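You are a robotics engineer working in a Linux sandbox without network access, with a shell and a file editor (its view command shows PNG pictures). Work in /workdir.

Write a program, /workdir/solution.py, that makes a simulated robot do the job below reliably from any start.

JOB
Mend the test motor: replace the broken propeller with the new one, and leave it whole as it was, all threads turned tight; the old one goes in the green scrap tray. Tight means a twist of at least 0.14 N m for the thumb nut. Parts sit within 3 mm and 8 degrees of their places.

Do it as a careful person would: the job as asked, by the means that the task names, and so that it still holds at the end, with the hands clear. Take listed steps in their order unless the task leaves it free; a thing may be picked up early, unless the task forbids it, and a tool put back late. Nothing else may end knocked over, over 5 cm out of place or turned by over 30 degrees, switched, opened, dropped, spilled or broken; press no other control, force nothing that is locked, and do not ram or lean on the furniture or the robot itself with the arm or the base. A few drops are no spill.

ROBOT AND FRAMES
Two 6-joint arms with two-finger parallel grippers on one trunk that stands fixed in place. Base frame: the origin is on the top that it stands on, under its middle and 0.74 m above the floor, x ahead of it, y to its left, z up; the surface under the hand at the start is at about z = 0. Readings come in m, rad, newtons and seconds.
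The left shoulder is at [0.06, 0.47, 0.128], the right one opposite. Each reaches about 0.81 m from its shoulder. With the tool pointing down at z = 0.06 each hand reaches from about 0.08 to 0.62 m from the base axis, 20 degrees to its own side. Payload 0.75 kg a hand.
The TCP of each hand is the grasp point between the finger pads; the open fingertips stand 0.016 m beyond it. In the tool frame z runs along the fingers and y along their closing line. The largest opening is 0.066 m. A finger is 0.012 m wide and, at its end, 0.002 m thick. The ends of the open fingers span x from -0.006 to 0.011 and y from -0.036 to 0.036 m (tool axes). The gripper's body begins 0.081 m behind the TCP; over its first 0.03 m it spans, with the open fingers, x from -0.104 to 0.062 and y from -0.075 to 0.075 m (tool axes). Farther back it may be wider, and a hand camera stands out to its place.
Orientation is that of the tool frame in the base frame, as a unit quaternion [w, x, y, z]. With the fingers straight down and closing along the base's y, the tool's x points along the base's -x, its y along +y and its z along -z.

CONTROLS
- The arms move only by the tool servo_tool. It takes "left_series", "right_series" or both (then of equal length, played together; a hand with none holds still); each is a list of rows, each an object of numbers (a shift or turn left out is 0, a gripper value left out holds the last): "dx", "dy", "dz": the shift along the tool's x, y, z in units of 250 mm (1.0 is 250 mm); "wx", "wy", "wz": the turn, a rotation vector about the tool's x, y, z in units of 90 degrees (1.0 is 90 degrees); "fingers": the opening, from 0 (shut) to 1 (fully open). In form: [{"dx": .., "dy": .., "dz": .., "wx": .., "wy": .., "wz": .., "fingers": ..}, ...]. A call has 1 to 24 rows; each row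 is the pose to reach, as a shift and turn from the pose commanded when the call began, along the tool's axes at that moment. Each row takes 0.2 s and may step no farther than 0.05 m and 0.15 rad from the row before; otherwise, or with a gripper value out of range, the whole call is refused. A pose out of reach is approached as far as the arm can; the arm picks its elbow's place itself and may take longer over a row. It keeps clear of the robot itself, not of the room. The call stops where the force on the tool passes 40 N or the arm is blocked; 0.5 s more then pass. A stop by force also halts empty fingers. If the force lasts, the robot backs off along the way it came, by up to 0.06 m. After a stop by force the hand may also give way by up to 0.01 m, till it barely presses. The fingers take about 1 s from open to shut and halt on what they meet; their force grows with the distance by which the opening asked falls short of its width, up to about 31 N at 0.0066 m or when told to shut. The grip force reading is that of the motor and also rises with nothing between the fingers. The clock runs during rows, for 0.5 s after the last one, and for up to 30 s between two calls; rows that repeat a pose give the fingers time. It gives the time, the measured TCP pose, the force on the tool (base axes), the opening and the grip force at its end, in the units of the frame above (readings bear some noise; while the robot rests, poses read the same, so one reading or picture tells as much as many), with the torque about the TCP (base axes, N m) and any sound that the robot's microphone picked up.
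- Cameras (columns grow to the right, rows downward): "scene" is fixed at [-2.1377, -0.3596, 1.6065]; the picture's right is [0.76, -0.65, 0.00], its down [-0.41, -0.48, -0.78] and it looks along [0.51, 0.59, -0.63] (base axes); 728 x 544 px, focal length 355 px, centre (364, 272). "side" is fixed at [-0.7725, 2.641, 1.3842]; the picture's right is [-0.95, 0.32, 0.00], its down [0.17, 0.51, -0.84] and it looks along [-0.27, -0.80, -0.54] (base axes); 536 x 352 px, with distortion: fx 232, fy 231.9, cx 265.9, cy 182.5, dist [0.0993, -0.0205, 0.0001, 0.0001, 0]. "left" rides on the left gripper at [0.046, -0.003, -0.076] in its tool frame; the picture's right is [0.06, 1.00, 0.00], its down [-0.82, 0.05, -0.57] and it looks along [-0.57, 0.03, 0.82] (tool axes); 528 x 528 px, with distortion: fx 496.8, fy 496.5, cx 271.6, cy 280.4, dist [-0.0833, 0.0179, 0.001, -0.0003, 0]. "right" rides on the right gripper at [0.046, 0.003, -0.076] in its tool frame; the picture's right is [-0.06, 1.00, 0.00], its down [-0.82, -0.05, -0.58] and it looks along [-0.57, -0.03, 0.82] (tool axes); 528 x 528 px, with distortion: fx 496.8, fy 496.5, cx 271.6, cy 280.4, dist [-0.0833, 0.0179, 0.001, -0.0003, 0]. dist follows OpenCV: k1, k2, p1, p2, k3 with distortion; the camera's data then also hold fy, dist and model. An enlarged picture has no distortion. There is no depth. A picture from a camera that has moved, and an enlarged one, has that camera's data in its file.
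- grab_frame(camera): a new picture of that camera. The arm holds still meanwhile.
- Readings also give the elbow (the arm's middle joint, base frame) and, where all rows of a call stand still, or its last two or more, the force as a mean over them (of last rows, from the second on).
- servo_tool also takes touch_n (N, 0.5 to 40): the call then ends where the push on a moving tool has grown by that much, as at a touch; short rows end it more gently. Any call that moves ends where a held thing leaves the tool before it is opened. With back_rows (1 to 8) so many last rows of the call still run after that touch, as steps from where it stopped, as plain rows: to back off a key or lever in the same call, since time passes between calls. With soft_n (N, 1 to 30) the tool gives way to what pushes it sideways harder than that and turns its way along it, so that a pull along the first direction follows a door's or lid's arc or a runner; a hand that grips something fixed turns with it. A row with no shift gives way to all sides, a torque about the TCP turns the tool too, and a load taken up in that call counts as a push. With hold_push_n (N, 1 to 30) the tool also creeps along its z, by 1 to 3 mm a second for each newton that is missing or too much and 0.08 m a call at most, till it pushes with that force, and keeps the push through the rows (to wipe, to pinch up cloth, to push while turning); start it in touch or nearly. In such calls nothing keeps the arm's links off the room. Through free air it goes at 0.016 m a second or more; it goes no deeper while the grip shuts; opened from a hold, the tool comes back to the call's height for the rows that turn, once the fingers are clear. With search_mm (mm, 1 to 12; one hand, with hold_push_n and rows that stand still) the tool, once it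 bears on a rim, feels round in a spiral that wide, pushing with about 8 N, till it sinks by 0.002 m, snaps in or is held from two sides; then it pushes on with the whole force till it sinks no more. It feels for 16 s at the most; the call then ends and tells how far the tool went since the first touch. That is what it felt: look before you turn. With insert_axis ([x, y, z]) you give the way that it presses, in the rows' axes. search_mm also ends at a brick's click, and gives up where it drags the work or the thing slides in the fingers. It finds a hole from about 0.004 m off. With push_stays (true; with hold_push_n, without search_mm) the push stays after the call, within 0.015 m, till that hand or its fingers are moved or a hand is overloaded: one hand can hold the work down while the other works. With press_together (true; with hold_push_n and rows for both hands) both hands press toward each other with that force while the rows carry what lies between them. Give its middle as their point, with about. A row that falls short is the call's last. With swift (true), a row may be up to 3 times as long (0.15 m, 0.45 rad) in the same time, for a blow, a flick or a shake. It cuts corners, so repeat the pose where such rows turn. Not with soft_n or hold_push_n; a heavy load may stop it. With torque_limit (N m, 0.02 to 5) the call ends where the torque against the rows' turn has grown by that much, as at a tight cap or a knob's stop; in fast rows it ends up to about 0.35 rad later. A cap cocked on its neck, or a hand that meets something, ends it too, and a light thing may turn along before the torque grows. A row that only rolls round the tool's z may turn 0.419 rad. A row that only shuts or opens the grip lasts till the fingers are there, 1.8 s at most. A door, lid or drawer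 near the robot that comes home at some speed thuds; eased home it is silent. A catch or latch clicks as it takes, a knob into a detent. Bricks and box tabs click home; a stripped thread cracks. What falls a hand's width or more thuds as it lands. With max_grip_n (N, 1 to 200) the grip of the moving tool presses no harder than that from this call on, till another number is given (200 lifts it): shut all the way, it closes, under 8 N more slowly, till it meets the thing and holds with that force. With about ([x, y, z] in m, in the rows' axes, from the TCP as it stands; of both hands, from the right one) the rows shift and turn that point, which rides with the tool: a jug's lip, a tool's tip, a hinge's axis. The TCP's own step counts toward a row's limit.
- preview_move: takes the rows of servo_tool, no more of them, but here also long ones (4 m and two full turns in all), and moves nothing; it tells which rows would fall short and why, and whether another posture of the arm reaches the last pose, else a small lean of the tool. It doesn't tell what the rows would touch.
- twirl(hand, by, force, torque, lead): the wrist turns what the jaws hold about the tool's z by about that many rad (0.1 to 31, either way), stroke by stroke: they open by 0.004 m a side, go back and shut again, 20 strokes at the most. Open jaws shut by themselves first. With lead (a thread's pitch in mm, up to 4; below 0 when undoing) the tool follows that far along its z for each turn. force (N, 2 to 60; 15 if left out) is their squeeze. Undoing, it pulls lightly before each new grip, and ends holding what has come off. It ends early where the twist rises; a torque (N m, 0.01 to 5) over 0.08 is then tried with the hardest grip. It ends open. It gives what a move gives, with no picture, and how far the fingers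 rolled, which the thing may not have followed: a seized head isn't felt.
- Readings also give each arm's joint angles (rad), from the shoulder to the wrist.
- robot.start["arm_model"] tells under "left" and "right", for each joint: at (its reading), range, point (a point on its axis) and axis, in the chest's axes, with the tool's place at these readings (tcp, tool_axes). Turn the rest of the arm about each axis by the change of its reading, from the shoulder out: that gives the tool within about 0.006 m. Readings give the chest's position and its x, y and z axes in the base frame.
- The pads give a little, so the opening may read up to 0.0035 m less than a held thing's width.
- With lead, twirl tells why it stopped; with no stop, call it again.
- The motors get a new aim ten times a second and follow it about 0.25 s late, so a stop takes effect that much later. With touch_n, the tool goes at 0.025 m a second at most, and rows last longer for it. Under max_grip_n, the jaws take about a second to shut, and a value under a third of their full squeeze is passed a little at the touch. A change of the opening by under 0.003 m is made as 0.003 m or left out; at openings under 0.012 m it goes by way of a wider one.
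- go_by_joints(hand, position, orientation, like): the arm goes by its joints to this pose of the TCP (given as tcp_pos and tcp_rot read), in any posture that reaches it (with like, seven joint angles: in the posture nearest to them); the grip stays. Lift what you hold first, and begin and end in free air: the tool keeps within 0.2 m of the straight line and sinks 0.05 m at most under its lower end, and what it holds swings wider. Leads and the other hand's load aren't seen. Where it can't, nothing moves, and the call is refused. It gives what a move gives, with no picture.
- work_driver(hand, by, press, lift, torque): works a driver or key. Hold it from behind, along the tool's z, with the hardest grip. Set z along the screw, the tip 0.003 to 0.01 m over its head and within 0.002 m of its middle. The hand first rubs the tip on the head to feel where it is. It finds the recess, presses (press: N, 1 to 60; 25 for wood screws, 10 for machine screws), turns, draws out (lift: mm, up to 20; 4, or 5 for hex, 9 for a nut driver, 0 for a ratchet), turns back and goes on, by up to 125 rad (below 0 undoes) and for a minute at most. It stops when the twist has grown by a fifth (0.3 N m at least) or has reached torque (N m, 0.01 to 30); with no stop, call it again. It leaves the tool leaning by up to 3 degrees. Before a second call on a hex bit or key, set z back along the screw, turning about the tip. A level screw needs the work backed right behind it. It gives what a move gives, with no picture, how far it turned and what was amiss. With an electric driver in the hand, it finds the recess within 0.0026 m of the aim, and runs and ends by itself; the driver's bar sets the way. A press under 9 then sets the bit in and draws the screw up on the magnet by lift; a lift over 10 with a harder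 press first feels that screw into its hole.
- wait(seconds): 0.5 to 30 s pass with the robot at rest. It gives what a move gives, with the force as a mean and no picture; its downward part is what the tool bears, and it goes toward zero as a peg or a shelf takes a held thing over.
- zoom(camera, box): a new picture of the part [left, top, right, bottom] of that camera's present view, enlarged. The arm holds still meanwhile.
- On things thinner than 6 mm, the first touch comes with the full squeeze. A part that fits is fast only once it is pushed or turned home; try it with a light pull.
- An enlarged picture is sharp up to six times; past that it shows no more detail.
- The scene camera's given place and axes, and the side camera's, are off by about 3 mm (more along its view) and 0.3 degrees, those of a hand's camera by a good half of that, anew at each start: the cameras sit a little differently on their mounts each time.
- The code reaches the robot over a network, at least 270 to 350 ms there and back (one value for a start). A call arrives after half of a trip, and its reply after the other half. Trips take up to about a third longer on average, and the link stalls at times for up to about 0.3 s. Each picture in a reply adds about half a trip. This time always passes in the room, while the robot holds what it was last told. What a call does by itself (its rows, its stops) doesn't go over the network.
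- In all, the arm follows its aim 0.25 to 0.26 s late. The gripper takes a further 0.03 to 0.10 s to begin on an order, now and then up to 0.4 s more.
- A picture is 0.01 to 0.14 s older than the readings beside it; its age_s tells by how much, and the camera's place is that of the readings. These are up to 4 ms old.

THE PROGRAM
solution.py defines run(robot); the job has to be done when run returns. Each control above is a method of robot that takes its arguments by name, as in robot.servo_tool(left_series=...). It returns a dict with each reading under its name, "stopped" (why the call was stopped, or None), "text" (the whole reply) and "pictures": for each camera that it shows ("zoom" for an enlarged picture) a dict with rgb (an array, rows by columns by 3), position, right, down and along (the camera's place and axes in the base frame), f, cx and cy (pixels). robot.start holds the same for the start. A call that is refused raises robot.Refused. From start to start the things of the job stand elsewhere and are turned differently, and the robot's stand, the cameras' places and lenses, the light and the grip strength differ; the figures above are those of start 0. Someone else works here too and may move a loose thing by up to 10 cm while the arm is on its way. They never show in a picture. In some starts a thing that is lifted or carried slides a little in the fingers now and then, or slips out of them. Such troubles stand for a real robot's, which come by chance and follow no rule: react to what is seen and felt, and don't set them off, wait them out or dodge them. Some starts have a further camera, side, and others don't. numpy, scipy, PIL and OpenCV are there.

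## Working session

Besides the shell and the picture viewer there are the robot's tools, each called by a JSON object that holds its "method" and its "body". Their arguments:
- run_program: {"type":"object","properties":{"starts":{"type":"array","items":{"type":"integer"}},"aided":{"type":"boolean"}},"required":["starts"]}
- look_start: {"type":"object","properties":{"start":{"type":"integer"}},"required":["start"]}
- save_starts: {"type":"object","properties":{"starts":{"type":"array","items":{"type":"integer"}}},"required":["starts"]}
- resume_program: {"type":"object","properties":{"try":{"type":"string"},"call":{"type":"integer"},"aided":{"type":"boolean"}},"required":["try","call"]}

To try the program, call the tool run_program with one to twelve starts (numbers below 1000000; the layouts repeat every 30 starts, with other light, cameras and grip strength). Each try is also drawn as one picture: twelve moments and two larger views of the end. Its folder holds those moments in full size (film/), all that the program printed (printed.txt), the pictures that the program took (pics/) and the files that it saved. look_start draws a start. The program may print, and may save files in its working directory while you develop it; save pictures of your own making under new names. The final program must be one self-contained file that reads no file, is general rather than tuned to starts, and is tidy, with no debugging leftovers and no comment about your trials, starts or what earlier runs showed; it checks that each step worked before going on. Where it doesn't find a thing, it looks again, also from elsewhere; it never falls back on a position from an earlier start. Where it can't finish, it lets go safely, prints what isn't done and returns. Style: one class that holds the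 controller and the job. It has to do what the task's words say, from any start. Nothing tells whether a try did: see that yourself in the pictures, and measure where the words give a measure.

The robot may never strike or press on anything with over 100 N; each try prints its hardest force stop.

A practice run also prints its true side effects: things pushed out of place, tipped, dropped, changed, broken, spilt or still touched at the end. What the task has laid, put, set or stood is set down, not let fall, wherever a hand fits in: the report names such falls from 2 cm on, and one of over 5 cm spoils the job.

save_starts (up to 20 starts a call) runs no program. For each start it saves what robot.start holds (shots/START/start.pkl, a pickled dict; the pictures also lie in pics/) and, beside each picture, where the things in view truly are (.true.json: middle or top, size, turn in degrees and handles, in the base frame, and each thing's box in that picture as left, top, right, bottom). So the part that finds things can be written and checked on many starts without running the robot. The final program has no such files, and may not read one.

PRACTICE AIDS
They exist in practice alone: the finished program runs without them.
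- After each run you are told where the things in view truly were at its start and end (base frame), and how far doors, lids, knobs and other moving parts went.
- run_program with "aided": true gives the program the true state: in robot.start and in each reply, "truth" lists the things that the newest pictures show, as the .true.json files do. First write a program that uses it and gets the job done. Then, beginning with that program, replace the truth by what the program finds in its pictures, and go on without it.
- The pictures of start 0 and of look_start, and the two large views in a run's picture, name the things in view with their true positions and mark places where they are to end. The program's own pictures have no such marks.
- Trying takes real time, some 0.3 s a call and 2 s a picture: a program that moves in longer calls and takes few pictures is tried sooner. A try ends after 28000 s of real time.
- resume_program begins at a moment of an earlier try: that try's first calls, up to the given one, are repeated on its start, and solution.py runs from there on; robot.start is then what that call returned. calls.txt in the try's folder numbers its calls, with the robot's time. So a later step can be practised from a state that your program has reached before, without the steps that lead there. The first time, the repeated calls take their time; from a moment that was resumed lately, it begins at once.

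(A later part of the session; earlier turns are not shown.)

```bash
cd /workdir && cat src/10_arm.py
```

```text
class MotorRepair:
    """The controller of both arms and the job itself."""

    def __init__(self, robot):
        self.robot = robot
        self.now = dict(robot.start)
        self.chest = np.array(self.now["chest position"], float)
        self.model = self.now["arm_model"]
        self.play, self.given_mount, self.mount = {}, {}, {}
        self.error, self.doubt, self.rest = {}, {}, {}
        for hand, side in SIDE.items():
            self.play[hand] = np.zeros(6)
            self.given_mount[hand] = chain(invert(self.read_pose(hand)),
                                           self.camera_pose(self.now["pictures"][hand]))
            axes = CAMERA_AXES * np.outer([side, 1, 1], [1, side, 1])
            self.mount[hand] = (CAMERA_AT * [1, side, 1], square_up(axes.T))
            # The error of the readings: six joint offsets and a shift, and what these leave over.
            self.error[hand] = np.zeros(9)
            self.doubt[hand] = np.diag([0.01, 0.01, 0.012, 0.05, 0.05, 0.05, 0.004, 0.004, 0.004]) ** 2
            self.rest[hand] = np.zeros(6)
        self.stand, self.heading = None, np.eye(3)  # the pose of the test stand
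        self.wall = -np.inf
        self.on_shaft = ["old", "washer", "nut", "cone"]
        self.held = {"right": None, "left": None}   # the part in each hand
        self.grip = {}                              # its pose in the tool frame
        self.place = {}                             # where each loose thing was last
        self.taken = np.zeros(BENCH.shape[:2], bool)
        self.calibrated = set()                     # the hands whose camera mount is measured
        self.left_anchored = False                  # whether the left hand has seen the stand
        self.misses = 0                             # how often in a row the fingers have missed a part
        self.snapped = False                        # whether the cone's catch has been heard

    # ------------------------------------------------------------------ kinematics

    def forward(self, hand, q):
        """The TCP's pose at these joint angles, and its Jacobian."""
        m = self.model[hand]
        rot, shift, axes, points = np.eye(3), self.chest, [], []
        for angle, j in zip(q, JOINTS):
            axis, point = unit(np.array(m["axis"][j])), np.array(m["point"][j])
            axes.append(rot @ axis)
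            points.append(rot @ point + shift)
            step = cv2.Rodrigues(axis * (angle - m["at"][j]))[0]
            shift, rot = shift + rot @ (point - step @ point), rot @ step
        tcp = rot @ m["tcp"] + shift
        jacobian = np.vstack([np.cross(axes, tcp - np.array(points)).T, np.array(axes).T])
        return (tcp, rot @ square_up(np.array(m["tool_axes"]).T)), jacobian

    def inverse(self, hand, pose, q, swing=np.pi / 2, elbow=0.1):
        """The joint angles near q for a pose, and by how much they miss it. Where reach is short, the hand leans."""
        weight = np.array([1, 1, 1, 0.06, 0.06, 0.06])
        low, high = (np.array(self.model[hand]["range"])[JOINTS] + [0.03, -0.03]).T
        high[0], low[2] = swing, elbow
        for _ in range(30):
            reached, jacobian = self.forward(hand, q)
            miss, jacobian = gap_between(reached, pose) * weight, jacobian * weight[:, None]
            step = np.linalg.solve(jacobian.T @ jacobian + 1e-6 * np.eye(6), jacobian.T @ miss)
            jacobian *= ~((q <= low) & (step < 0) | (q >= high) & (step > 0))
            step = np.linalg.solve(jacobian.T @ jacobian + 1e-6 * np.eye(6), jacobian.T @ miss)
            q, before = np.clip(q + step / max(1, np.abs(step).max() / 0.3), low, high), q
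            if np.abs(q - before).max() < 5e-5:
                break
        return q, np.linalg.norm(miss)

    def read_joints(self, hand):
        return np.array(self.now[hand + "_joint angles"], float)[JOINTS]

    def read_pose(self, hand):
        """The pose as read; the joints give its turn more finely than the quaternion does."""
        return np.array(self.now[hand + "_tcp_pos"], float), self.forward(hand, self.read_joints(hand))[0][1]

    def joints(self, hand):
        return self.inverse(hand, self.read_pose(hand), self.read_joints(hand))[0]

    def gap(self, hand):
        return self.now[hand + "_finger_gap"]

    def error_basis(self, hand, q):
        return np.c_[self.forward(hand, q)[1], np.eye(6)[:, :3]]

    def corrected(self, hand, pose, q):
        """Where the hand truly is when it reads this pose."""
        return nudge(pose, self.error_basis(hand, q) @ self.error[hand] + self.rest[hand], pose[0])

    def pose(self, hand):
        return self.corrected(hand, self.read_pose(hand), self.read_joints(hand))

    def pose_doubt(self, hand):
        """The covariance of the gap between the believed pose and one that is measured."""
        basis = self.error_basis(hand, self.read_joints(hand))
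        return basis @ self.doubt[hand] @ basis.T + np.diag([0.0015] * 3 + [0.006] * 3) ** 2

    def learn_error(self, hand, read, true):
        """Take in one measurement of the true pose (a Kalman step)."""
        basis, seen = self.error_basis(hand, self.read_joints(hand)), gap_between(read, true)
        doubt = self.doubt[hand]
        gain = doubt @ basis.T @ np.linalg.inv(self.pose_doubt(hand))
        self.error[hand] = self.error[hand] + gain @ (seen - basis @ self.error[hand])
        self.doubt[hand] = doubt - gain @ basis @ doubt + np.diag([0.001] * 6 + [0.0005] * 3) ** 2
        self.rest[hand] = seen - basis @ self.error[hand]

    def joints_for(self, hand, pose, q):
        """The joint readings at which the hand truly has this pose, and by how much it is out of reach."""
        for _ in range(2):
            error = self.error_basis(hand, q) @ self.error[hand] + self.rest[hand]
            q, miss = self.inverse(hand, nudge(pose, -error, pose[0]), q, SWING, ELBOW)
        elbow = self.model[hand]["point"][1][1] + UPPER_ARM * np.sin(q[0]) * np.sin(q[1])
        return q, max(miss, self.wall + 0.048 - elbow)

    def reaches(self, hand, pose, slack=1e-4):
        wrist = pose[0] - WRIST * pose[1][:, 2] - self.chest - self.model[hand]["point"][1]
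        if np.arctan2(abs(wrist[1]), wrist[0]) > SWING + 0.03 or np.linalg.norm(wrist) > REACH:
            return False
        q = self.read_joints(hand)
        q[5] += SIDE[hand] * (yaw_of(hand, self.pose(hand)[1]) - yaw_of(hand, pose[1]))
        return self.joints_for(hand, pose, q)[1] < slack

    # ---------------------------------------------------------------------- motion

    def call(self, name, **arguments):
        reply = getattr(self.robot, name)(**arguments)
        self.now.update(reply)
        self.snapped |= "heard: snap" in reply["text"]
        return reply

    @staticmethod
    def row(pose):
        shift, spin = pose[0] / 0.25, turn_of(pose[1]) / (np.pi / 2)
        return dict(zip(("dx", "dy", "dz", "wx", "wy", "wz"), map(float, np.r_[shift, spin])))

    def follow(self, hand, path, gap=None, **options):
        """Run through joint angles, leading each joint by the play that its friction takes up."""
        q, play = self.joints(hand), self.play[hand]
        begin, rows = invert(self.forward(hand, q + play)[0]), []
        for goal in path:
            share = np.clip(np.abs(goal - q) / (0.15 * PLAY) - 0.4, 0, 1)
            play, q = play + (np.sign(goal - q) * PLAY - play) * share, goal
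            rows.append(self.row(chain(begin, self.forward(hand, q + play)[0])))
        if gap is not None:
            rows = [dict(row, fingers=float(np.clip(gap / FULL_GAP, 0, 1))) for row in rows]
        stopped = self.call("servo_tool", **{hand + "_series": rows}, **options)["stopped"]
        self.play[hand] = np.zeros(6) if stopped else play
        return stopped

    def line(self, hand, poses, speed):
        """Joint angles, one set a row, along straight lines through the true poses."""
        q, here, path = self.joints(hand), self.pose(hand), []
        slack = self.joints_for(hand, here, q)[1] + 0.01
        for there in poses:
            step = gap_between(here, there)
            count = int(max(np.linalg.norm(step[:3]) / (0.2 * speed), np.linalg.norm(step[3:]) / 0.12)) + 1
            for k in range(1, count + 1):
                q, miss = self.joints_for(hand, nudge(here, step * k / count, here[0]), q)
                if miss > (slack if k < count else slack - 0.006):
                    raise RuntimeError(f"the {hand} hand cannot reach {np.round(there[0], 3)}")
                path.append(q)
            here = there
        return path

    def move(self, hand, *poses, speed=0.14, gap=None):
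        """Go through free air."""
        for ways in (poses, poses[-1:]):
            path = self.line(hand, ways, speed)
            for first in range(0, len(path), 24):
                stopped = self.follow(hand, path[first:first + 24], gap)
                if stopped:
                    raise RuntimeError(f"the {hand} hand was stopped on its way ({stopped})")
            if np.linalg.norm(self.pose(hand)[0] - poses[-1][0]) < 0.013:
                return
        raise RuntimeError(f"the {hand} hand fell short of {np.round(poses[-1][0], 3)}")

    def highest(self, hand, place, axes):
        """The pose at this place, or as little below it as is within reach and clear of the stand; else None."""
        near = self.stand is None or np.hypot(*(place - self.stand)[:2]) < 0.145
        for z in np.arange(place[2], CLEAR if near else 0.1, -0.005):
            if self.reaches(hand, (np.r_[place[:2], z], axes), 0.0015):
                return np.r_[place[:2], z], axes
        return None

    def rise(self, hand):
        """Go straight up, to the carrying height or as near to it as the arm reaches."""
        place, axes = self.pose(hand)
        pose = self.highest(hand, np.r_[place[:2], CARRY], upright(yaw_of(hand, axes)))
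        if pose and pose[0][2] > place[2] + 0.01:
            self.move(hand, pose, speed=0.06)

    def retire(self, hand):
        if np.hypot(*(self.pose(hand)[0] - HOME[hand])[:2]) > 0.05:
            self.fly(hand, (HOME[hand], DOWN))

    def travel(self, hand, goal, gap=None):
        """Take the other hand out of the way and go to a pose."""
        self.retire(OTHER[hand])
        self.fly(hand, goal, gap)

    def fly(self, hand, goal, gap=None):
        """Go to a pose by way of the carrying height, swerving outward where the shoulder is too near."""
        here, ways = self.pose(hand), []
        yaw, swing = yaw_of(hand, here[1]), yaw_of(hand, goal[1]) - yaw_of(hand, here[1])
        for share in np.linspace(0, 1, int(np.hypot(*(goal[0] - here[0])[:2]) / 0.06) + 3):
            x, y, z = here[0] + (goal[0] - here[0]) * share
            poses = (self.highest(hand, np.array([x + out, y, max(z, CARRY)]), upright(yaw + swing * share))
                     for out in (0, 0.03, 0.06, 0.1))
            way = next(filter(None, poses), None)
            if way and (share > 0 or way[0][2] > here[0][2] + 0.004):
                ways.append(way)
        self.move(hand, *ways, goal, gap=gap)

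    def settle(self, hand, pose, sideways=0.001, upward=0.0015, lean=0.035, tries=8):
        """Work the hand up to a pose close by. Elbow and wrist do the fine part: they have little friction."""
        for attempt in range(tries + 1):
            if self.now[hand + "_contact_force"][2] > 8:    # the fingertips bear on something
                pose = raised(pose, max(self.pose(hand)[0][2] + 0.002 - pose[0][2], 0))
            miss = gap_between(self.pose(hand), pose)
            tilted = np.hypot(*miss[3:5]) > lean
            if np.hypot(*miss[:2]) < sideways and abs(miss[2]) < upward and abs(miss[5]) < 0.02 and not tilted:
                return True
            if attempt == tries:
                return False
            miss[2] *= abs(miss[2]) > upward
            if tilted or np.hypot(*miss[:2]) > 0.004 or abs(miss[2]) > 0.008:
                path = self.line(hand, [(self.pose(hand)[0] + miss[:3], pose[1])], 0.05)
            else:
                q = self.joints(hand)
                q[2:] += 0.7 * np.linalg.solve(self.forward(hand, q)[1][[0, 1, 2, 5], 2:], miss[[0, 1, 2, 5]])
                path = [q]
            self.follow(hand, path + path[-1:])

    def shift(self, hand, steps, **options):
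        """Rows along the base's axes from the pose commanded last, for moves in touch."""
        axes = self.read_pose(hand)[1]
        rows = [self.row((axes.T @ step, np.eye(3))) for step in steps]
        before = self.joints(hand)
        reply = self.call("servo_tool", **{hand + "_series": rows}, **options)
        moved = self.joints(hand) - before
        self.play[hand] = np.where(np.abs(moved) > 0.004, np.sign(moved) * PLAY, self.play[hand])
        if reply["stopped"]:
            self.play[hand] = np.zeros(6)
        return reply["stopped"]

    def set_gap(self, hand, gap, **options):
        row = {"fingers": float(np.clip(gap / FULL_GAP, 0, 1))}
        self.call("servo_tool", **{hand + "_series": [row, row]}, **options)
        return self.gap(hand)
```

```bash
cd /workdir && cat src/20_see.py
```

```text
    # --------------------------------------------------------------------- cameras

    @staticmethod
    def camera_pose(picture):
        axes = np.array([picture["right"], picture["down"], picture["along"]], float)
        return np.array(picture["position"], float), square_up(axes.T)

    def look(self, hand):
        """A new picture, with the camera's believed pose and the channels that edges are sought in."""
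        view = dict(self.robot.grab_frame(camera=hand)["pictures"][hand])
        self.prepare(view, hand)
        if hand not in self.calibrated and self.gap(hand) > FULL_GAP - 0.0005:
            self.calibrate_mount(view)
        return view

    def prepare(self, view, hand):
        rgb = cv2.GaussianBlur(view["rgb"].astype(np.float32), (0, 0), 0.7)
        pale = rgb[::4, ::4].reshape(-1, 3) + 1
        pale = pale[pale.min(1) > 0.6 * pale.max(1)]
        rgb *= 160 / np.median(pale[pale.sum(1) >= np.percentile(pale.sum(1), 60)], 0)   # the bench becomes grey
        r, g, b = np.moveaxis(rgb, 2, 0)
        view["smooth"] = rgb
        grey = (r + g + b) / 3
        view["channels"] = np.dstack([grey, cv2.morphologyEx(grey, cv2.MORPH_OPEN, DISC), r - b, r - g,
                                      60 * np.log((b + 6) / (r + 6)), 70 * np.log((g + 6) / (b + 6))])
        view["hand"], view["gap"] = hand, self.gap(hand)
        view["read"] = chain(self.camera_pose(view), invert(self.given_mount[hand]))
        view["pose"] = chain(self.corrected(hand, view["read"], self.read_joints(hand)), self.mount[hand])
        view["cover"] = self.hand_cover(view)
        return view

    @staticmethod
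    def project(view, camera, points):
        """Pixels of points that are given in the same frame as the camera's pose."""
        p = (np.asarray(points) - camera[0]) @ camera[1]
        x, y = (p[..., i] / np.maximum(p[..., 2], 1e-3) for i in (0, 1))
        k1, k2, p1, p2, k3 = view.get("dist", np.zeros(5))
        r2 = np.minimum(x * x + y * y, 1.5)
        gain = 1 + r2 * (k1 + r2 * (k2 + r2 * k3))
        x, y = x * gain + 2 * p1 * x * y + p2 * (r2 + 2 * x * x), y * gain + p1 * (r2 + 2 * y * y) + 2 * p2 * x * y
        return np.stack([view["f"] * x + view["cx"], view.get("fy", view["f"]) * y + view["cy"]], -1) - 0.5

    @staticmethod
    def on_level(view, pixels, z):
        """Where the sight lines through these pixels meet the level z."""
        lens = np.array([[view["f"], 0, view["cx"]], [0, view.get("fy", view["f"]), view["cy"]], [0, 0, 1]])
        flat = cv2.undistortPoints(np.reshape(pixels, (-1, 1, 2)) + 0.5, lens,
                                   np.array(view.get("dist", np.zeros(5)), float)).reshape(-1, 2)
        place, axes = view["pose"]
        rays = np.c_[flat, np.ones(len(flat))] @ axes.T
        return place + rays * ((z - place[2]) / np.minimum(rays[:, 2:], -0.05))

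    def paint(self, mask, view, camera, points, value, grow):
        """Fill the outline of a convex body, widened by some pixels."""
        pixels = np.clip(self.project(view, camera, points), -3000, 3000)
        hull = cv2.convexHull(np.round(pixels).astype(np.int32))
        cv2.fillConvexPoly(mask, hull, value)
        cv2.polylines(mask, [hull], True, value, 2 * grow + 1)

    def hand_cover(self, view, grow=5):
        """A mask that is 9 where the fingers, and what they hold, are in the picture."""
        hand, mask = view["hand"], np.zeros(view["rgb"].shape[:2], np.uint8)
        outline = np.array([[9, 0, 16], [-2.2, 0, 16], [-13, 0, -55], [9, 2, 16], [14, 50, -38], [-5, 50, -60]]) * 1e-3
        for side in (-1, 1):
            points = (outline + [0, view["gap"] / 2, 0]) * [1, side, 1]
            self.paint(mask, view, self.mount[hand], points, 9, grow)
        if self.held[hand]:
            for points in self.hulls(self.held[hand]):
                self.paint(mask, view, chain(invert(self.grip[hand]), self.mount[hand]), points, 9, grow + 3)
        return mask

    # ----------------------------------------------------------------- edge fitting

    @staticmethod
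    def edge(points, along, rising, channel, layer):
        """Rows of an edge model: a point, the edge's way, the way in which the channel rises, and its layer."""
        n = len(points)
        return np.c_[points, np.broadcast_to(along, (n, 3)), np.broadcast_to(rising, (n, 3)),
                     np.full(n, channel), np.broadcast_to(layer, n)]

    def arc(self, eye, radius, z, rising, channel, layer, far=False, share=0.85, count=16):
        """The half of a level circle that faces the eye (or the far half); rising is (outward, upward)."""
        half = np.arccos(min(0.95, radius / np.hypot(*eye[:2])))
        middle, half = np.arctan2(eye[1], eye[0]) + far * np.pi, (np.pi - half if far else half)
        a = middle + np.linspace(-half, half, count) * share
        out = np.c_[np.cos(a), np.sin(a), 0 * a]
        return self.edge(out * radius + UP * z, np.cross(UP, out), out * rising[0] + UP * rising[1], channel, layer)

    def flanks(self, eye, radii, heights, sign, channel, layer, count=20):
        """The outline of a turned body; with sign 1 the channel is higher on the body."""
        z = np.linspace(heights[0], heights[-1], count + 2)[1:-1]
        r, slope = np.interp(z, heights, radii), np.interp(z, heights, np.gradient(radii, heights))
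        cosine = (r + slope * (eye[2] - z)) / np.hypot(*eye[:2])
        rows = []
        for side in (-1, 1):
            a = np.arctan2(eye[1], eye[0]) + side * np.arccos(np.clip(cosine, -1, 1))
            out = np.c_[np.cos(a), np.sin(a), 0 * a]
            points, normal = out * r[:, None] + z[:, None] * UP, out - slope[:, None] * UP
            rows.append(self.edge(points, unit(np.cross(normal, points - eye)), -sign * normal, channel,
                                  np.where(np.abs(cosine) < 0.98, layer, -1)))
        return np.vstack(rows)

    def find_edges(self, view, camera, edges, cover, reach):
        """For each model point: is it in sight, the edge found across it, the way across, and its weight."""
        pixels = self.project(view, camera, edges[:, :3])
        along = unit(self.project(view, camera, edges[:, :3] + 1e-4 * edges[:, 3:6]) - pixels)
        rising = self.project(view, camera, edges[:, :3] + 1e-4 * edges[:, 6:9]) - pixels
        across = along[:, ::-1] * [-1, 1]
        across *= np.where((across * rising).sum(1) < 0, -1, 1)[:, None]
        size = np.array(cover.shape[::-1])
        u, v = np.clip(np.round(pixels).astype(int), 0, size - 1).T
        seen = ((pixels > 4) & (pixels < size - 4)).all(1) & (cover[v, u] <= edges[:, 10])
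        steps, index = np.arange(-reach - 1.5, reach + 1.6, 0.5), np.arange(len(edges))
        profile = np.zeros((len(edges), len(steps)), np.float32)
        for channel in np.unique(edges[:, 9]).astype(int):
            own, image = edges[:, 9] == channel, np.ascontiguousarray(view["channels"][..., channel])
            for aside in (-2, -1, 0, 1, 2):
                at = ((pixels + aside * along)[own, None] + steps[:, None] * across[own, None]).astype(np.float32)
                profile[own] += cv2.remap(image, at[..., 0], at[..., 1], cv2.INTER_LINEAR,
                                          borderMode=cv2.BORDER_REPLICATE) / 5
        slope, steps = profile[:, 2:] - profile[:, :-2], steps[1:-1]
        peak = (slope[:, 1:-1] >= slope[:, :-2]) & (slope[:, 1:-1] > slope[:, 2:])
        best = np.argmax(np.where(peak, slope[:, 1:-1] * np.exp(-0.5 * (steps[1:-1] / reach) ** 2), -1), 1)
        a, b, c = (slope[index, best + i] for i in range(3))
        offset = steps[best + 1] + 0.25 * np.clip((a - c) / np.minimum(a - 2 * b + c, -1e-6), -2, 2)
        weight = np.where(seen & peak[index, best] & (b > 2), np.minimum(b / 10, 1), 0)
        return seen, pixels + offset[:, None] * across, across, weight

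    def fit(self, view, camera, model, pivot, spread, reaches, slack=0.4):
        """Fit the camera's pose in a body's frame to the picture.

        model(camera) gives the body's edges and the mask of what covers them; spread is the
        doubt of the first guess, as shifts and turns about the pivot, and slack that of the model,
        in pixels. Returns the pose, the number of edge points that agree with it, and the number in sight.
        """
        step, prior = np.zeros(6), np.diag((0.4 / np.asarray(spread)) ** 2)
        for reach in reaches:
            here = nudge(camera, step, pivot)
            edges, cover = model(here)
            seen, found, across, weight = self.find_edges(view, here, edges, cover, reach)

            def misses(trial):
                return ((self.project(view, nudge(camera, trial, pivot), edges[:, :3]) - found) * across).sum(1)

            miss = misses(step)
            jacobian = np.array([(misses(step + d) - miss) / 1e-5 for d in np.eye(6) * 1e-5]).T
            for _ in range(5):
                w = weight / (1 + (miss / max(slack, reach / 5)) ** 2)
                step = step - np.linalg.solve(jacobian.T @ (w[:, None] * jacobian) + prior,
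                                              jacobian.T @ (w * miss) + prior @ step)
                miss = misses(step)
        view["fit"] = (found - 0 * across, seen, weight, miss, cover, self.project(view, nudge(camera, step, pivot), edges[:, :3]))  # DEV
        return nudge(camera, step, pivot), int(((weight > 0) & (np.abs(miss) < 3 * slack)).sum()), int(seen.sum())

    def calibrate_mount(self, view):
        """Find how the camera sits on its hand, from the open fingers in its picture."""
        rows = []
        for k, (a, b) in enumerate(FINGER_LINES):
            share = np.linspace(*[(0.15, 0.85, 8), (0.08, 0.8, 14), (0.08, 0.6, 14)][k % 3])[:, None]
            rising = [1, 0, 1] if k % 3 == 2 else [0, -np.sign(a[1]), 0]
            rows.append(self.edge(a + share * (b - a), unit(b - a), rising, GREY, 0))
        hand, model = view["hand"], (np.vstack(rows), np.zeros(view["rgb"].shape[:2], np.uint8))
        mount, good, _ = self.fit(view, self.mount[hand], lambda _: model, self.mount[hand][0],
                                  [0.002, 0.002, 0.003] + [0.003] * 3, (18, 12, 8, 4, 2.5))
        if good >= 58:
            self.mount[hand] = mount
            self.calibrated.add(hand)
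            self.prepare(view, hand)
        print('   mount', hand, good, np.round(mount[0] * 1000, 2))  # DEV

    # ------------------------------------------------------------------- the stand

    def slab_edges(self, eye, slab, sign, layer, count):
        """The outline of a bevelled slab; a side that is seen at a grazing angle gives no clean edge."""
        rows = []
        for k in range(4):
            out = turn(UP * k * np.pi / 2)[:, 0]
            depth, width, (low, high, bevel) = slab[k % 2], slab[1 - k % 2], slab[2:]
            slant = (eye @ out - depth) / (eye[2] - high)
            centre = np.array([depth - bevel, low + bevel if slant > 0 else high - bevel])
            normal = unit(centre - [eye @ out, eye[2]])[::-1] * [-1, 1]
            rim = centre + bevel * normal
            along = np.cross(UP, out)
            points = rim[0] * out + rim[1] * UP + np.linspace(-1, 1, count)[:, None] * (width - 0.004) * along
            rows.append(self.edge(points, along, sign * (normal[0] * out + normal[1] * UP), PLAIN if slab is BASE else GREY,
                                  -1 if slab is BASE and -0.02 < slant < 0.45 else layer))
        return np.vstack(rows)

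    def stand_model(self, view, camera):
        eye, cover = camera[0], np.zeros(view["rgb"].shape[:2], np.uint8)
        edges = [self.slab_edges(eye, BASE, 1, 0, 28), self.slab_edges(eye, FLANGE, -1, 1, 14),
                 self.arc(eye, BELL_R, BELL_LOW, (0, -1), ORANGE, 2),
                 self.arc(eye, BELL_R, BELL_HIGH, (0, 1), ORANGE, 2),
                 self.arc(eye, PLATE_R, PLATE_LOW, (0, -1), ORANGE, 3)]
        bodies = [(corners(0.028, 0.028, 0.06, 0.064), 1), (corners(0.016, 0.016, 0.018, 0.06), 1),
                  (np.vstack([ring(BELL_R, 0.064), ring(BELL_R, BELL_HIGH)]), 2),
                  (corners(0.008, 0.005, 0.06, 0.09) + [0.034, 0, 0], 2),
                  (np.vstack([ring(PLATE_R, PLATE_LOW), ring(PLATE_R, PLATE_HIGH)]), 3),
                  (corners(0.008, 0.008, 0.05, 0.072) - [0.026, 0, 0], 4)]
        if self.on_shaft:
            bodies.append((corners(0.012, 0.115, 0.114, 0.124), 4))
        if "cone" in self.on_shaft:
            edges += [self.arc(eye, CONE_R[0], CONE_SEAT, (0, 1), RED, 5),
                      self.flanks(eye, CONE_R, CONE_Z + CONE_SEAT, 1, RED, 5)]
            bodies.append((np.vstack([ring(r, z + CONE_SEAT) for r, z in zip(CONE_R, CONE_Z)]), 5))
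        for points, layer in bodies:
            self.paint(cover, view, camera, points, layer, 3)
        return np.vstack(edges), np.maximum(cover, view["cover"])

    def stand_hulls(self):
        """Convex bodies that together enclose the stand and what is on its shaft."""
        bodies = [corners(*BASE[:4]), corners(0.036, 0.03, 0.018, 0.075), corners(0.014, 0.008, 0.06, 0.09) + [0.036, 0, 0],
                  np.vstack([ring(0.022, 0.06), ring(0.022, 0.115), ring(0.014, 0.145), ring(SHAFT_R, SHAFT_TOP)])]
        if self.on_shaft:
            bodies.append(corners(0.014, BLADE, 0.113, 0.125))
        if "cone" in self.on_shaft:
            bodies.append(self.hulls("cone")[0] + UP * CONE_SEAT)
        return bodies

    def fit_stand(self, view, camera, spread, reaches):
        return self.fit(view, camera, lambda here: self.stand_model(view, here), UP * 0.12,
                        [spread[0]] * 3 + [spread[1]] * 3, reaches)

    def search_stand(self, view, camera):
        """Fit the stand from a rough guess, by trying several leans about its base."""
        best = (None, 0, 1)
        for lean in [(0, 0)] + [(a, b) for a in (-0.07, 0, 0.07) for b in (-0.07, 0, 0.07) if a or b]:
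            guess = nudge(camera, np.r_[0, 0, 0, lean, 0], UP * 0.02)
            fitted = self.fit_stand(view, guess, (0.02, 0.1), (24, 16, 10, 6, 4, 2.5))
            best = max(best, fitted, key=lambda f: f[1])
            if best[1] > 0.85 * best[2] and best[1] > 100:
                break
        return best

    def seen_from_stand(self, view):
        """The camera's believed pose in the stand's frame."""
        return chain(invert((self.stand, self.heading)), view["pose"])

    def accept(self, view, camera):
        """Take in the camera's pose as fitted in the stand's frame.

        It corrects the hand's pose; a miss that is too large for the hand is the stand's.
        """
        hand = view["hand"]
        back, bound = invert(self.mount[hand]), 3.5 * np.sqrt(np.diag(self.pose_doubt(hand)))
        believed, (place, axes) = chain(view["pose"], back), chain(camera, back)
        spin = turn_of(believed[1] @ axes.T @ self.heading.T)[2]
        if abs(spin) > bound[5]:
            self.heading = turn(UP * spin) @ self.heading
            print('   STAND TURNED', np.degrees(spin), np.degrees(bound[5]))  # DEV
        foot = (believed[0] - self.heading @ place) * [1, 1, 0]
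        if self.stand is None or (np.abs(foot - self.stand) > bound[:3]).any():
            print('   STAND AT', foot * 1000, bound[:2] * 1000)  # DEV
            self.stand = foot
        view["pose"] = chain((self.stand, self.heading), camera)
        self.learn_error(hand, view["read"], chain(view["pose"], back))

    def track(self, view):
        """Correct the hand's pose by the stand in this picture; False if it is not clearly seen."""
        guess = self.seen_from_stand(view)
        camera, good, seen = self.fit_stand(view, guess, (0.003, 0.01), (12, 7, 4, 2.5))
        print('   track', good, seen, np.round(gap_between(guess, camera) * [1e3, 1e3, 1e3, 57.3, 57.3, 57.3], 2))  # DEV
        if good < 25 or good < 0.6 * seen:
            return False
        self.accept(view, camera)
        return True

    def find_stand(self, view):
        """Find the stand anywhere in the picture, by its dark base."""
        rgb, seen = self.plan(view, BASE[3], view["cover"])
        pose, score = self.find_box((rgb.max(2) < 95) & seen, seen, 2 * np.array(BASE[:2]))
        if score < 500:
            return False
        camera, good, seen = self.search_stand(view, chain(invert(pose), view["pose"]))
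        print('   find_stand', pose[0], np.degrees(turn_of(pose[1])[2]), score, good, seen)  # DEV
        if good < 70 or good < 0.65 * seen:
            return False
        self.accept(view, camera)
        return True
```

```bash
cd /workdir && cat src/30_parts.py
```

```text
    # ------------------------------------------------------------------- the parts

    @staticmethod
    def colour(rgb, name):
        """Which pixels have the colour of that thing."""
        r, g, b = np.moveaxis(rgb + 2, -1, 0)
        if name == "cone":
            return (g < 0.52 * r) & (b < 0.55 * r) & (r > 30)
        if name == "nut":
            return (b < 0.52 * g) & (g > 0.66 * r) & (g < 0.95 * r) & (r > 30)
        if name == "washer":
            return (b > 1.6 * r) & (b > 1.3 * g) & (b > 25)
        if name == "tray":
            return (g > 1.3 * r) & (g > 1.2 * b) & (g > 25)
        return (b < 0.74 * r) & (g > 0.6 * r) & (g < 0.92 * r) & (b > 0.5 * g) & (r > 35)

    @staticmethod
    def blobs(mask, least):
        """The pixels (column, row) of each connected patch of at least that size, the largest first."""
        count, labels, stats, _ = cv2.connectedComponentsWithStats(mask.astype(np.uint8))
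        order = [k for k in 1 + np.argsort(-stats[1:, 4]) if stats[k, 4] >= least]
        return [np.argwhere(labels == k)[:, ::-1].astype(float) for k in order]

    @staticmethod
    def hulls(name):
        """Convex bodies that together enclose a part."""
        if name == "cone":
            return [np.vstack([ring(r, z) for r, z in zip(CONE_R, CONE_Z)])]
        bodies = [np.vstack([ring(RADIUS[name], 0), ring(RADIUS[name], HEIGHT[name])])]
        if name in PROPELLERS:
            bodies += [corners(0.015, 0.011, 0.002, 0.01) + [x, 0, 0] for x in np.linspace(-0.1, 0.1, 9)]
        return bodies

    def part_edges(self, name, eye):
        channel, radius, top = CHANNEL[name], RADIUS[name], HEIGHT[name]
        out, below = ring(1, 0, 48), eye[2] < 0
        if name == "cone":
            mouth = self.edge(out[::2] * CONE_MOUTH, np.cross(UP, out[::2]), out[::2], RED, 0)
            return np.vstack([self.arc(eye, radius, 0, (-0.5, 1), RED, 0, far=below, count=24),
                              self.flanks(eye, CONE_R, CONE_Z, 1, RED, 0)] + [mouth] * int(unit(eye)[2] < -0.3))
        if name not in PROPELLERS:              # in a ratio of colours, blur draws the outline in a little
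            radius -= 0.001 * np.linalg.norm(eye)
        rim, wall = out[out @ eye < 2 * radius], out[out @ eye > 2 * radius]
        if name in PROPELLERS:                  # a hub shows only between its blades
            rim, wall = (a[np.abs(a[:, 0]) < 0.62] for a in (rim, wall))
        neck, (near, far) = NECK * (name == "nut"), (0, top) if below else (top, 0)
        inward, steep = UP * (0.3 if below else -0.3), abs(unit(eye - UP * top / 2)[2])
        circles = [(rim, radius, max(near, neck), inward - rim), (wall, radius, max(far, neck), -inward - wall)]
        if neck and steep < 0.45:               # from the side, the nut's neck stands out of its outline
            a, r, z, rising = circles.pop(0 if below else 1)
            beside = np.abs(a @ unit(np.cross(UP, eye))) * r > NECK_R
            circles += [(a[beside], r, z, rising[beside]), (a[::2], NECK_R, 0, rising[::2])]
        rows = [self.edge(a * r + UP * z, np.cross(UP, a), rising, channel, 0) for a, r, z, rising in circles]
        if steep > 0.3:                         # at a slant, the bore shows its dark wall instead of what lies behind
            a = out[::2]
            rows.append(self.edge(a * BORE_R + UP * near, np.cross(UP, a), a, channel if steep > 0.7 else GREY, 0))
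        if steep < 0.45:
            rows.append(self.flanks(eye, [radius] * 2, [neck, top], 1, channel, 0, count=5))
        for end, side in ((1, 1), (1, -1), (-1, 1), (-1, -1)) * (name in PROPELLERS):
            x, y, upper = BLADE_ROOT
            points = np.c_[end * x, end * side * y, np.where(side > 0, upper, 0.0012)]
            rows.append(self.edge(points, unit(np.gradient(points, axis=0)), [0, -end * side, 0], channel, 0))
        return np.vstack(rows)

    def rate_part(self, view, name, pose, doubt, cover=None):
        """A part's pose as fitted to the picture, with the numbers of edge points that agree and that are in sight.

        doubt is that of the guessed pose: sideways, in height and in its lean.
        """
        spread = np.r_[np.array(doubt)[[0, 0, 1, 2, 2]], 0.06 if name in PROPELLERS else 1e-4]
        cover = view["cover"] if cover is None else cover
        camera, pivot = chain(invert(pose), view["pose"]), UP * min(HEIGHT[name], 0.012)
        scale = 0.001 * view["f"] / np.linalg.norm(camera[0] - pivot)       # pixels to a millimetre
        reaches = np.maximum(np.array([6, 4] * (doubt[0] > 0.006) + [2.5, 1.8, 1.2, 0.8, 0.5]) * scale, 2.5)
        camera, good, seen = self.fit(view, camera, lambda here: (self.part_edges(name, here[0]), cover),
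                                      pivot, spread, reaches, slack=0.35 + 0.07 * scale)
        return chain(view["pose"], invert(camera)), good, seen

    def fit_part(self, view, name, pose, doubt, cover=None, share=0.6):
        """A part's pose as fitted to the picture, or None if it is not there."""
        pose, good, seen = self.rate_part(view, name, pose, doubt, cover)
        print('   fit_part', name, good, seen)  # DEV
        return pose if good >= 26 and good > share * seen else None

    def fit_grip(self, view):
        """Measure how the held part sits in the fingers; False if it is not clearly seen."""
        hand = view["hand"]
        name, tool = self.held[hand], chain(view["pose"], invert(self.mount[hand]))
        guess, none = chain(tool, self.grip[hand]), np.zeros_like(view["cover"])
        guesses = [guess]
        if name in RINGS:
            for blob in self.blobs(self.colour(view["smooth"], name), 5000)[:1]:
                middle = self.on_level(view, blob.mean(0), guess[0][2] + 0.7 * HEIGHT[name])[0]
                guesses.insert(0, (np.r_[middle[:2], guess[0][2]], guess[1]))
        guesses += [(guess[0] + tool[1][:, 0] * x, guess[1]) for x in (-0.003, 0.003, -0.006, 0.006)]
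        for guess in guesses:
            pose = self.fit_part(view, name, guess, (0.002, 0.002, 0.05), none, 0.75)
            if pose:
                self.grip[hand] = chain(invert(tool), pose)
                view["cover"] = self.hand_cover(view)
                return True
        return False

    def plan(self, view, z, cover=None):
        """The picture laid on the level z, cell by cell of the bench's map, and which cells are in sight."""
        place = view["pose"][0]
        if cover is None:
            cover = view["cover"].copy()
            for points in self.stand_hulls():
                self.paint(cover, view, self.seen_from_stand(view), points, 9, 6)
        u, v = np.moveaxis(self.project(view, view["pose"], np.dstack([BENCH, np.full(BENCH.shape[:2], z)])), 2, 0)
        u, v = u.astype(np.float32), v.astype(np.float32)
        seen = cv2.remap(cover, u, v, cv2.INTER_NEAREST, borderValue=9) == 0
        seen &= np.linalg.norm(BENCH - place[:2], axis=2) < 1.4 * (place[2] - z)
        return cv2.remap(view["smooth"], u, v, cv2.INTER_LINEAR) * seen[..., None], seen

    def map_bench(self, view):
        """Note which cells in sight are not bare bench."""
        if self.stand is None:
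            return
        bare, sight = True, True
        for z in (0.0, 0.02):
            rgb, seen = self.plan(view, z)
            bare, sight = bare & (rgb.min(2) > 0.78 * rgb.max(2)) & (rgb.max(2) > 58), sight & seen
        taken = cv2.morphologyEx((~bare & sight).astype(np.uint8), cv2.MORPH_OPEN, np.ones((4, 4))) > 0
        self.taken[sight] = taken[sight]

    def guesses(self, view, name, level):
        """Rough poses of what looks like that part, standing at that level."""
        if name not in PROPELLERS:
            rgb, _ = self.plan(view, level + min(0.8 * HEIGHT[name], 0.02), view["cover"])
            least = 0.25 * np.pi * (RADIUS[name] / CELL) ** 2
            patches = [BENCH[tuple(blob[:, ::-1].astype(int).T)] for blob in self.blobs(self.colour(rgb, name), least)]
            return [(np.r_[patch.mean(0), level], np.eye(3)) for patch in patches if len(patch) < 16 * least]
        rgb, _ = self.plan(view, level + HEIGHT[name], view["cover"])
        wood, orange = self.colour(rgb, name), rgb[..., 0] - rgb[..., 2]
        radius = np.hypot(*np.mgrid[-7:8, -7:8]) * CELL
        around = cv2.erode(orange * wood, ((radius > 0.0058) & (radius < 0.0095)).astype(np.uint8))
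        score, found = np.where(around > 15, around - cv2.blur(orange, (3, 3)), 0), []
        while score.max() > 5 and len(found) < 4:
            hub = BENCH[np.unravel_index(score.argmax(), score.shape)]
            away = (BENCH - hub) @ [1, 1j]
            near = wood & (np.abs(away) > 0.02) & (np.abs(away) < 0.09)
            across = np.abs((away[near] * np.exp(-1j * np.radians(np.arange(0, 180, 2)))[:, None]).imag)
            blades = away[near][across[((across < 0.009) @ orange[near]).argmax()] < 0.014]
            if len(blades) > 150:
                found.append((np.r_[hub, level], turn(UP * np.angle((blades ** 2).sum()) / 2)))
            score[np.abs(away) < 0.012] = 0
        return found

    @staticmethod
    def ways_to_lie(name, seat):
        """The poses in which a part may rest at a seat, each with its doubt; the first one is upright."""
        ways = [(seat, (0.005, 0.002, 0.002))]
        for heading in np.radians(np.arange(0, 360, 24)) if name not in PROPELLERS else ():
            axes = turn(UP * heading) @ turn([0, LYING[name][0], 0])
            foot = seat[0] + UP * RADIUS[name] - 0.42 * HEIGHT[name] * axes[:, 2]
            ways.append(((foot, axes), (0.008, 0.008, 0.1)))
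        for tilt in (-0.18, 0.18) if name in PROPELLERS else ():
            ways.append((chain(seat, (UP * 0.005, turn([0, tilt, 0]))), (0.005, 0.005, 0.05)))
        return ways

    def sample(self, view, points):
        """The picture's colours at a grid of points; black beyond its border."""
        u, v = np.moveaxis(self.project(view, view["pose"], points).astype(np.float32), 2, 0)
        return cv2.remap(view["smooth"], u, v, cv2.INTER_LINEAR)

    def shows_its_back(self, view, name, pose):
        """Whether a part lies upside down: the nut then shows the step of its neck, the propeller no red tips."""
        if name == "nut":
            eye = view["pose"][0] - pose[0]
            a, r = np.arctan2(eye[1], eye[0]) + np.linspace(-0.9, 0.9, 45), np.linspace(0.0062, 0.0112, 16)
            rays = pose[0] + UP * HEIGHT[name] + r[:, None, None] * np.c_[np.cos(a), np.sin(a), 0 * a]
            shade = np.log(self.sample(view, rays).mean(2) + 5).reshape(len(r), 5, -1).mean(2)
            steps = shade - np.vander(r, 3) @ np.polyfit(r, shade, 2)
            print('   step', np.median(np.ptp(steps, axis=0)).round(3))  # DEV
            return np.median(np.ptp(steps, axis=0)) > 0.075
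        blades = np.array([[[x, y, 0.006] for x in np.arange(-0.135, 0.136, 0.002)] for y in (-0.002, 0, 0.002)])
        rgb, out = self.sample(view, blades @ pose[1].T + pose[0]), np.abs(blades[..., 0])
        bare, red = self.colour(rgb, "new")[np.abs(out - 0.105) < 0.003], self.colour(rgb, "cone")[out > 0.08]
        if name == "new": print('   tips', bare.sum(), red.sum())  # DEV
        return name == "new" and bare.sum() >= 6 and red.sum() < 3

    def find_part(self, view, name, near):
        """The part that is nearest to a place on the bench, as fitted to the picture; None if it is not seen."""
        twin = self.place.get(TWIN.get(name), np.full(3, np.inf))
        for seat in sorted(self.guesses(view, name, near[2]), key=lambda g: np.linalg.norm(g[0] - near)):
            if np.hypot(*(seat[0] - twin)[:2]) < 0.025:
                continue
            ways = self.ways_to_lie(name, seat)
            fits = [self.rate_part(view, name, *way) for way in ways]
            scores = [2 * good - seen - 10 * (k > 0) - 100 * (abs(pose[1][2, 2] - ways[k][0][1][2, 2]) > 0.35)
                      for k, (pose, good, seen) in enumerate(fits)]
            best = np.argmax(scores)
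            pose, good, seen = fits[best]
            if pose[1][2, 2] > 0.8 and self.shows_its_back(view, name, pose):
                pose, good, seen = self.rate_part(view, name, turned_over(name, ways[best][0]), ways[best][1])
            print('   find_part', name, good, seen, 'way', best, scores[0], max(scores[1:] + [-99]))  # DEV
            if good >= (max(36, 0.7 * seen) if best else max(26, 0.55 * seen)):
                return pose
        return None

    def find_blades(self, view, name):
        """The rough pose of a propeller whose hub does not show, as when it stands on edge; None if it is not seen."""
        wood = self.colour(self.plan(view, 0.012, view["cover"])[0], name) & (BENCH[..., 0] < self.stand[0] + 0.11)
        wide = cv2.morphologyEx(wood.astype(np.uint8), cv2.MORPH_OPEN, np.ones((20, 20)))
        thin = cv2.dilate((wood & (cv2.dilate(wide, DISC) == 0)).astype(np.uint8), np.ones((3, 3)))
        for blob in self.blobs(thin, 300):
            middle, size, angle = cv2.minAreaRect(BENCH[tuple(blob[:, ::-1].astype(int).T)].astype(np.float32))
            pose = np.r_[middle, 0.012], turn(UP * np.radians(angle + 90 * (size[0] < size[1])))
            twin = (self.place[TWIN[name]] - pose[0]) @ pose[1]
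            print('   blades', pose[0] * 1000, size, angle)  # DEV
            if max(size) > 0.09 and min(size) < 0.045 and (np.abs(twin[:2]) > [BLADE, 0.025]).any():
                return pose[0], pose[1] @ turn([np.pi / 2, 0, 0])
        return None

    @staticmethod
    def find_box(cells, seen, size):
        """The pose of the rectangle of that size which best matches these cells of the map, and its score."""
        votes, best = (2.0 * cells - seen).astype(np.float32), (None, -np.inf)
        box = tuple(int(n) for n in size[::-1] / CELL)
        for angle in np.arange(-45, 46) if cells.sum() > 600 else ():
            spin = cv2.getRotationMatrix2D(tuple(np.argwhere(cells).mean(0)[::-1]), -float(angle), 1)
            sums = cv2.boxFilter(cv2.warpAffine(votes, spin, votes.shape[::-1]), -1, box, normalize=False,
                                 borderType=cv2.BORDER_CONSTANT)
            cell = cv2.invertAffineTransform(spin) @ np.r_[np.argwhere(sums > sums.max() - 10).mean(0)[::-1], 1]
            pose = np.r_[BENCH[0, 0] + cell[::-1] * CELL, 0], turn(UP * np.radians(angle))
            best = max(best, (pose, sums.max()), key=lambda b: b[1])
        return best

    def find_tray(self, view):
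        """The tray's pose as the green in sight gives it, and whether the picture pins it down."""
        rgb, seen = self.plan(view, TRAY[2])
        green = self.colour(rgb, "tray")
        pose, score = self.find_box(green, seen, TRAY[:2])
        if not pose:
            return None, False
        x, y = np.moveaxis(np.abs((BENCH - pose[0][:2]) @ pose[1][:2, :2]) - TRAY[:2] / 2, 2, 0)
        end = seen & ~green & (x > 0) & (x < 0.015) & (y < 0)
        print('   tray', np.round(pose[0], 4), np.degrees(turn_of(pose[1]))[2], score, green.sum(), end.sum())  # DEV
        return pose, score > max(2000, 0.8 * green.sum()) and end.sum() > 250
```

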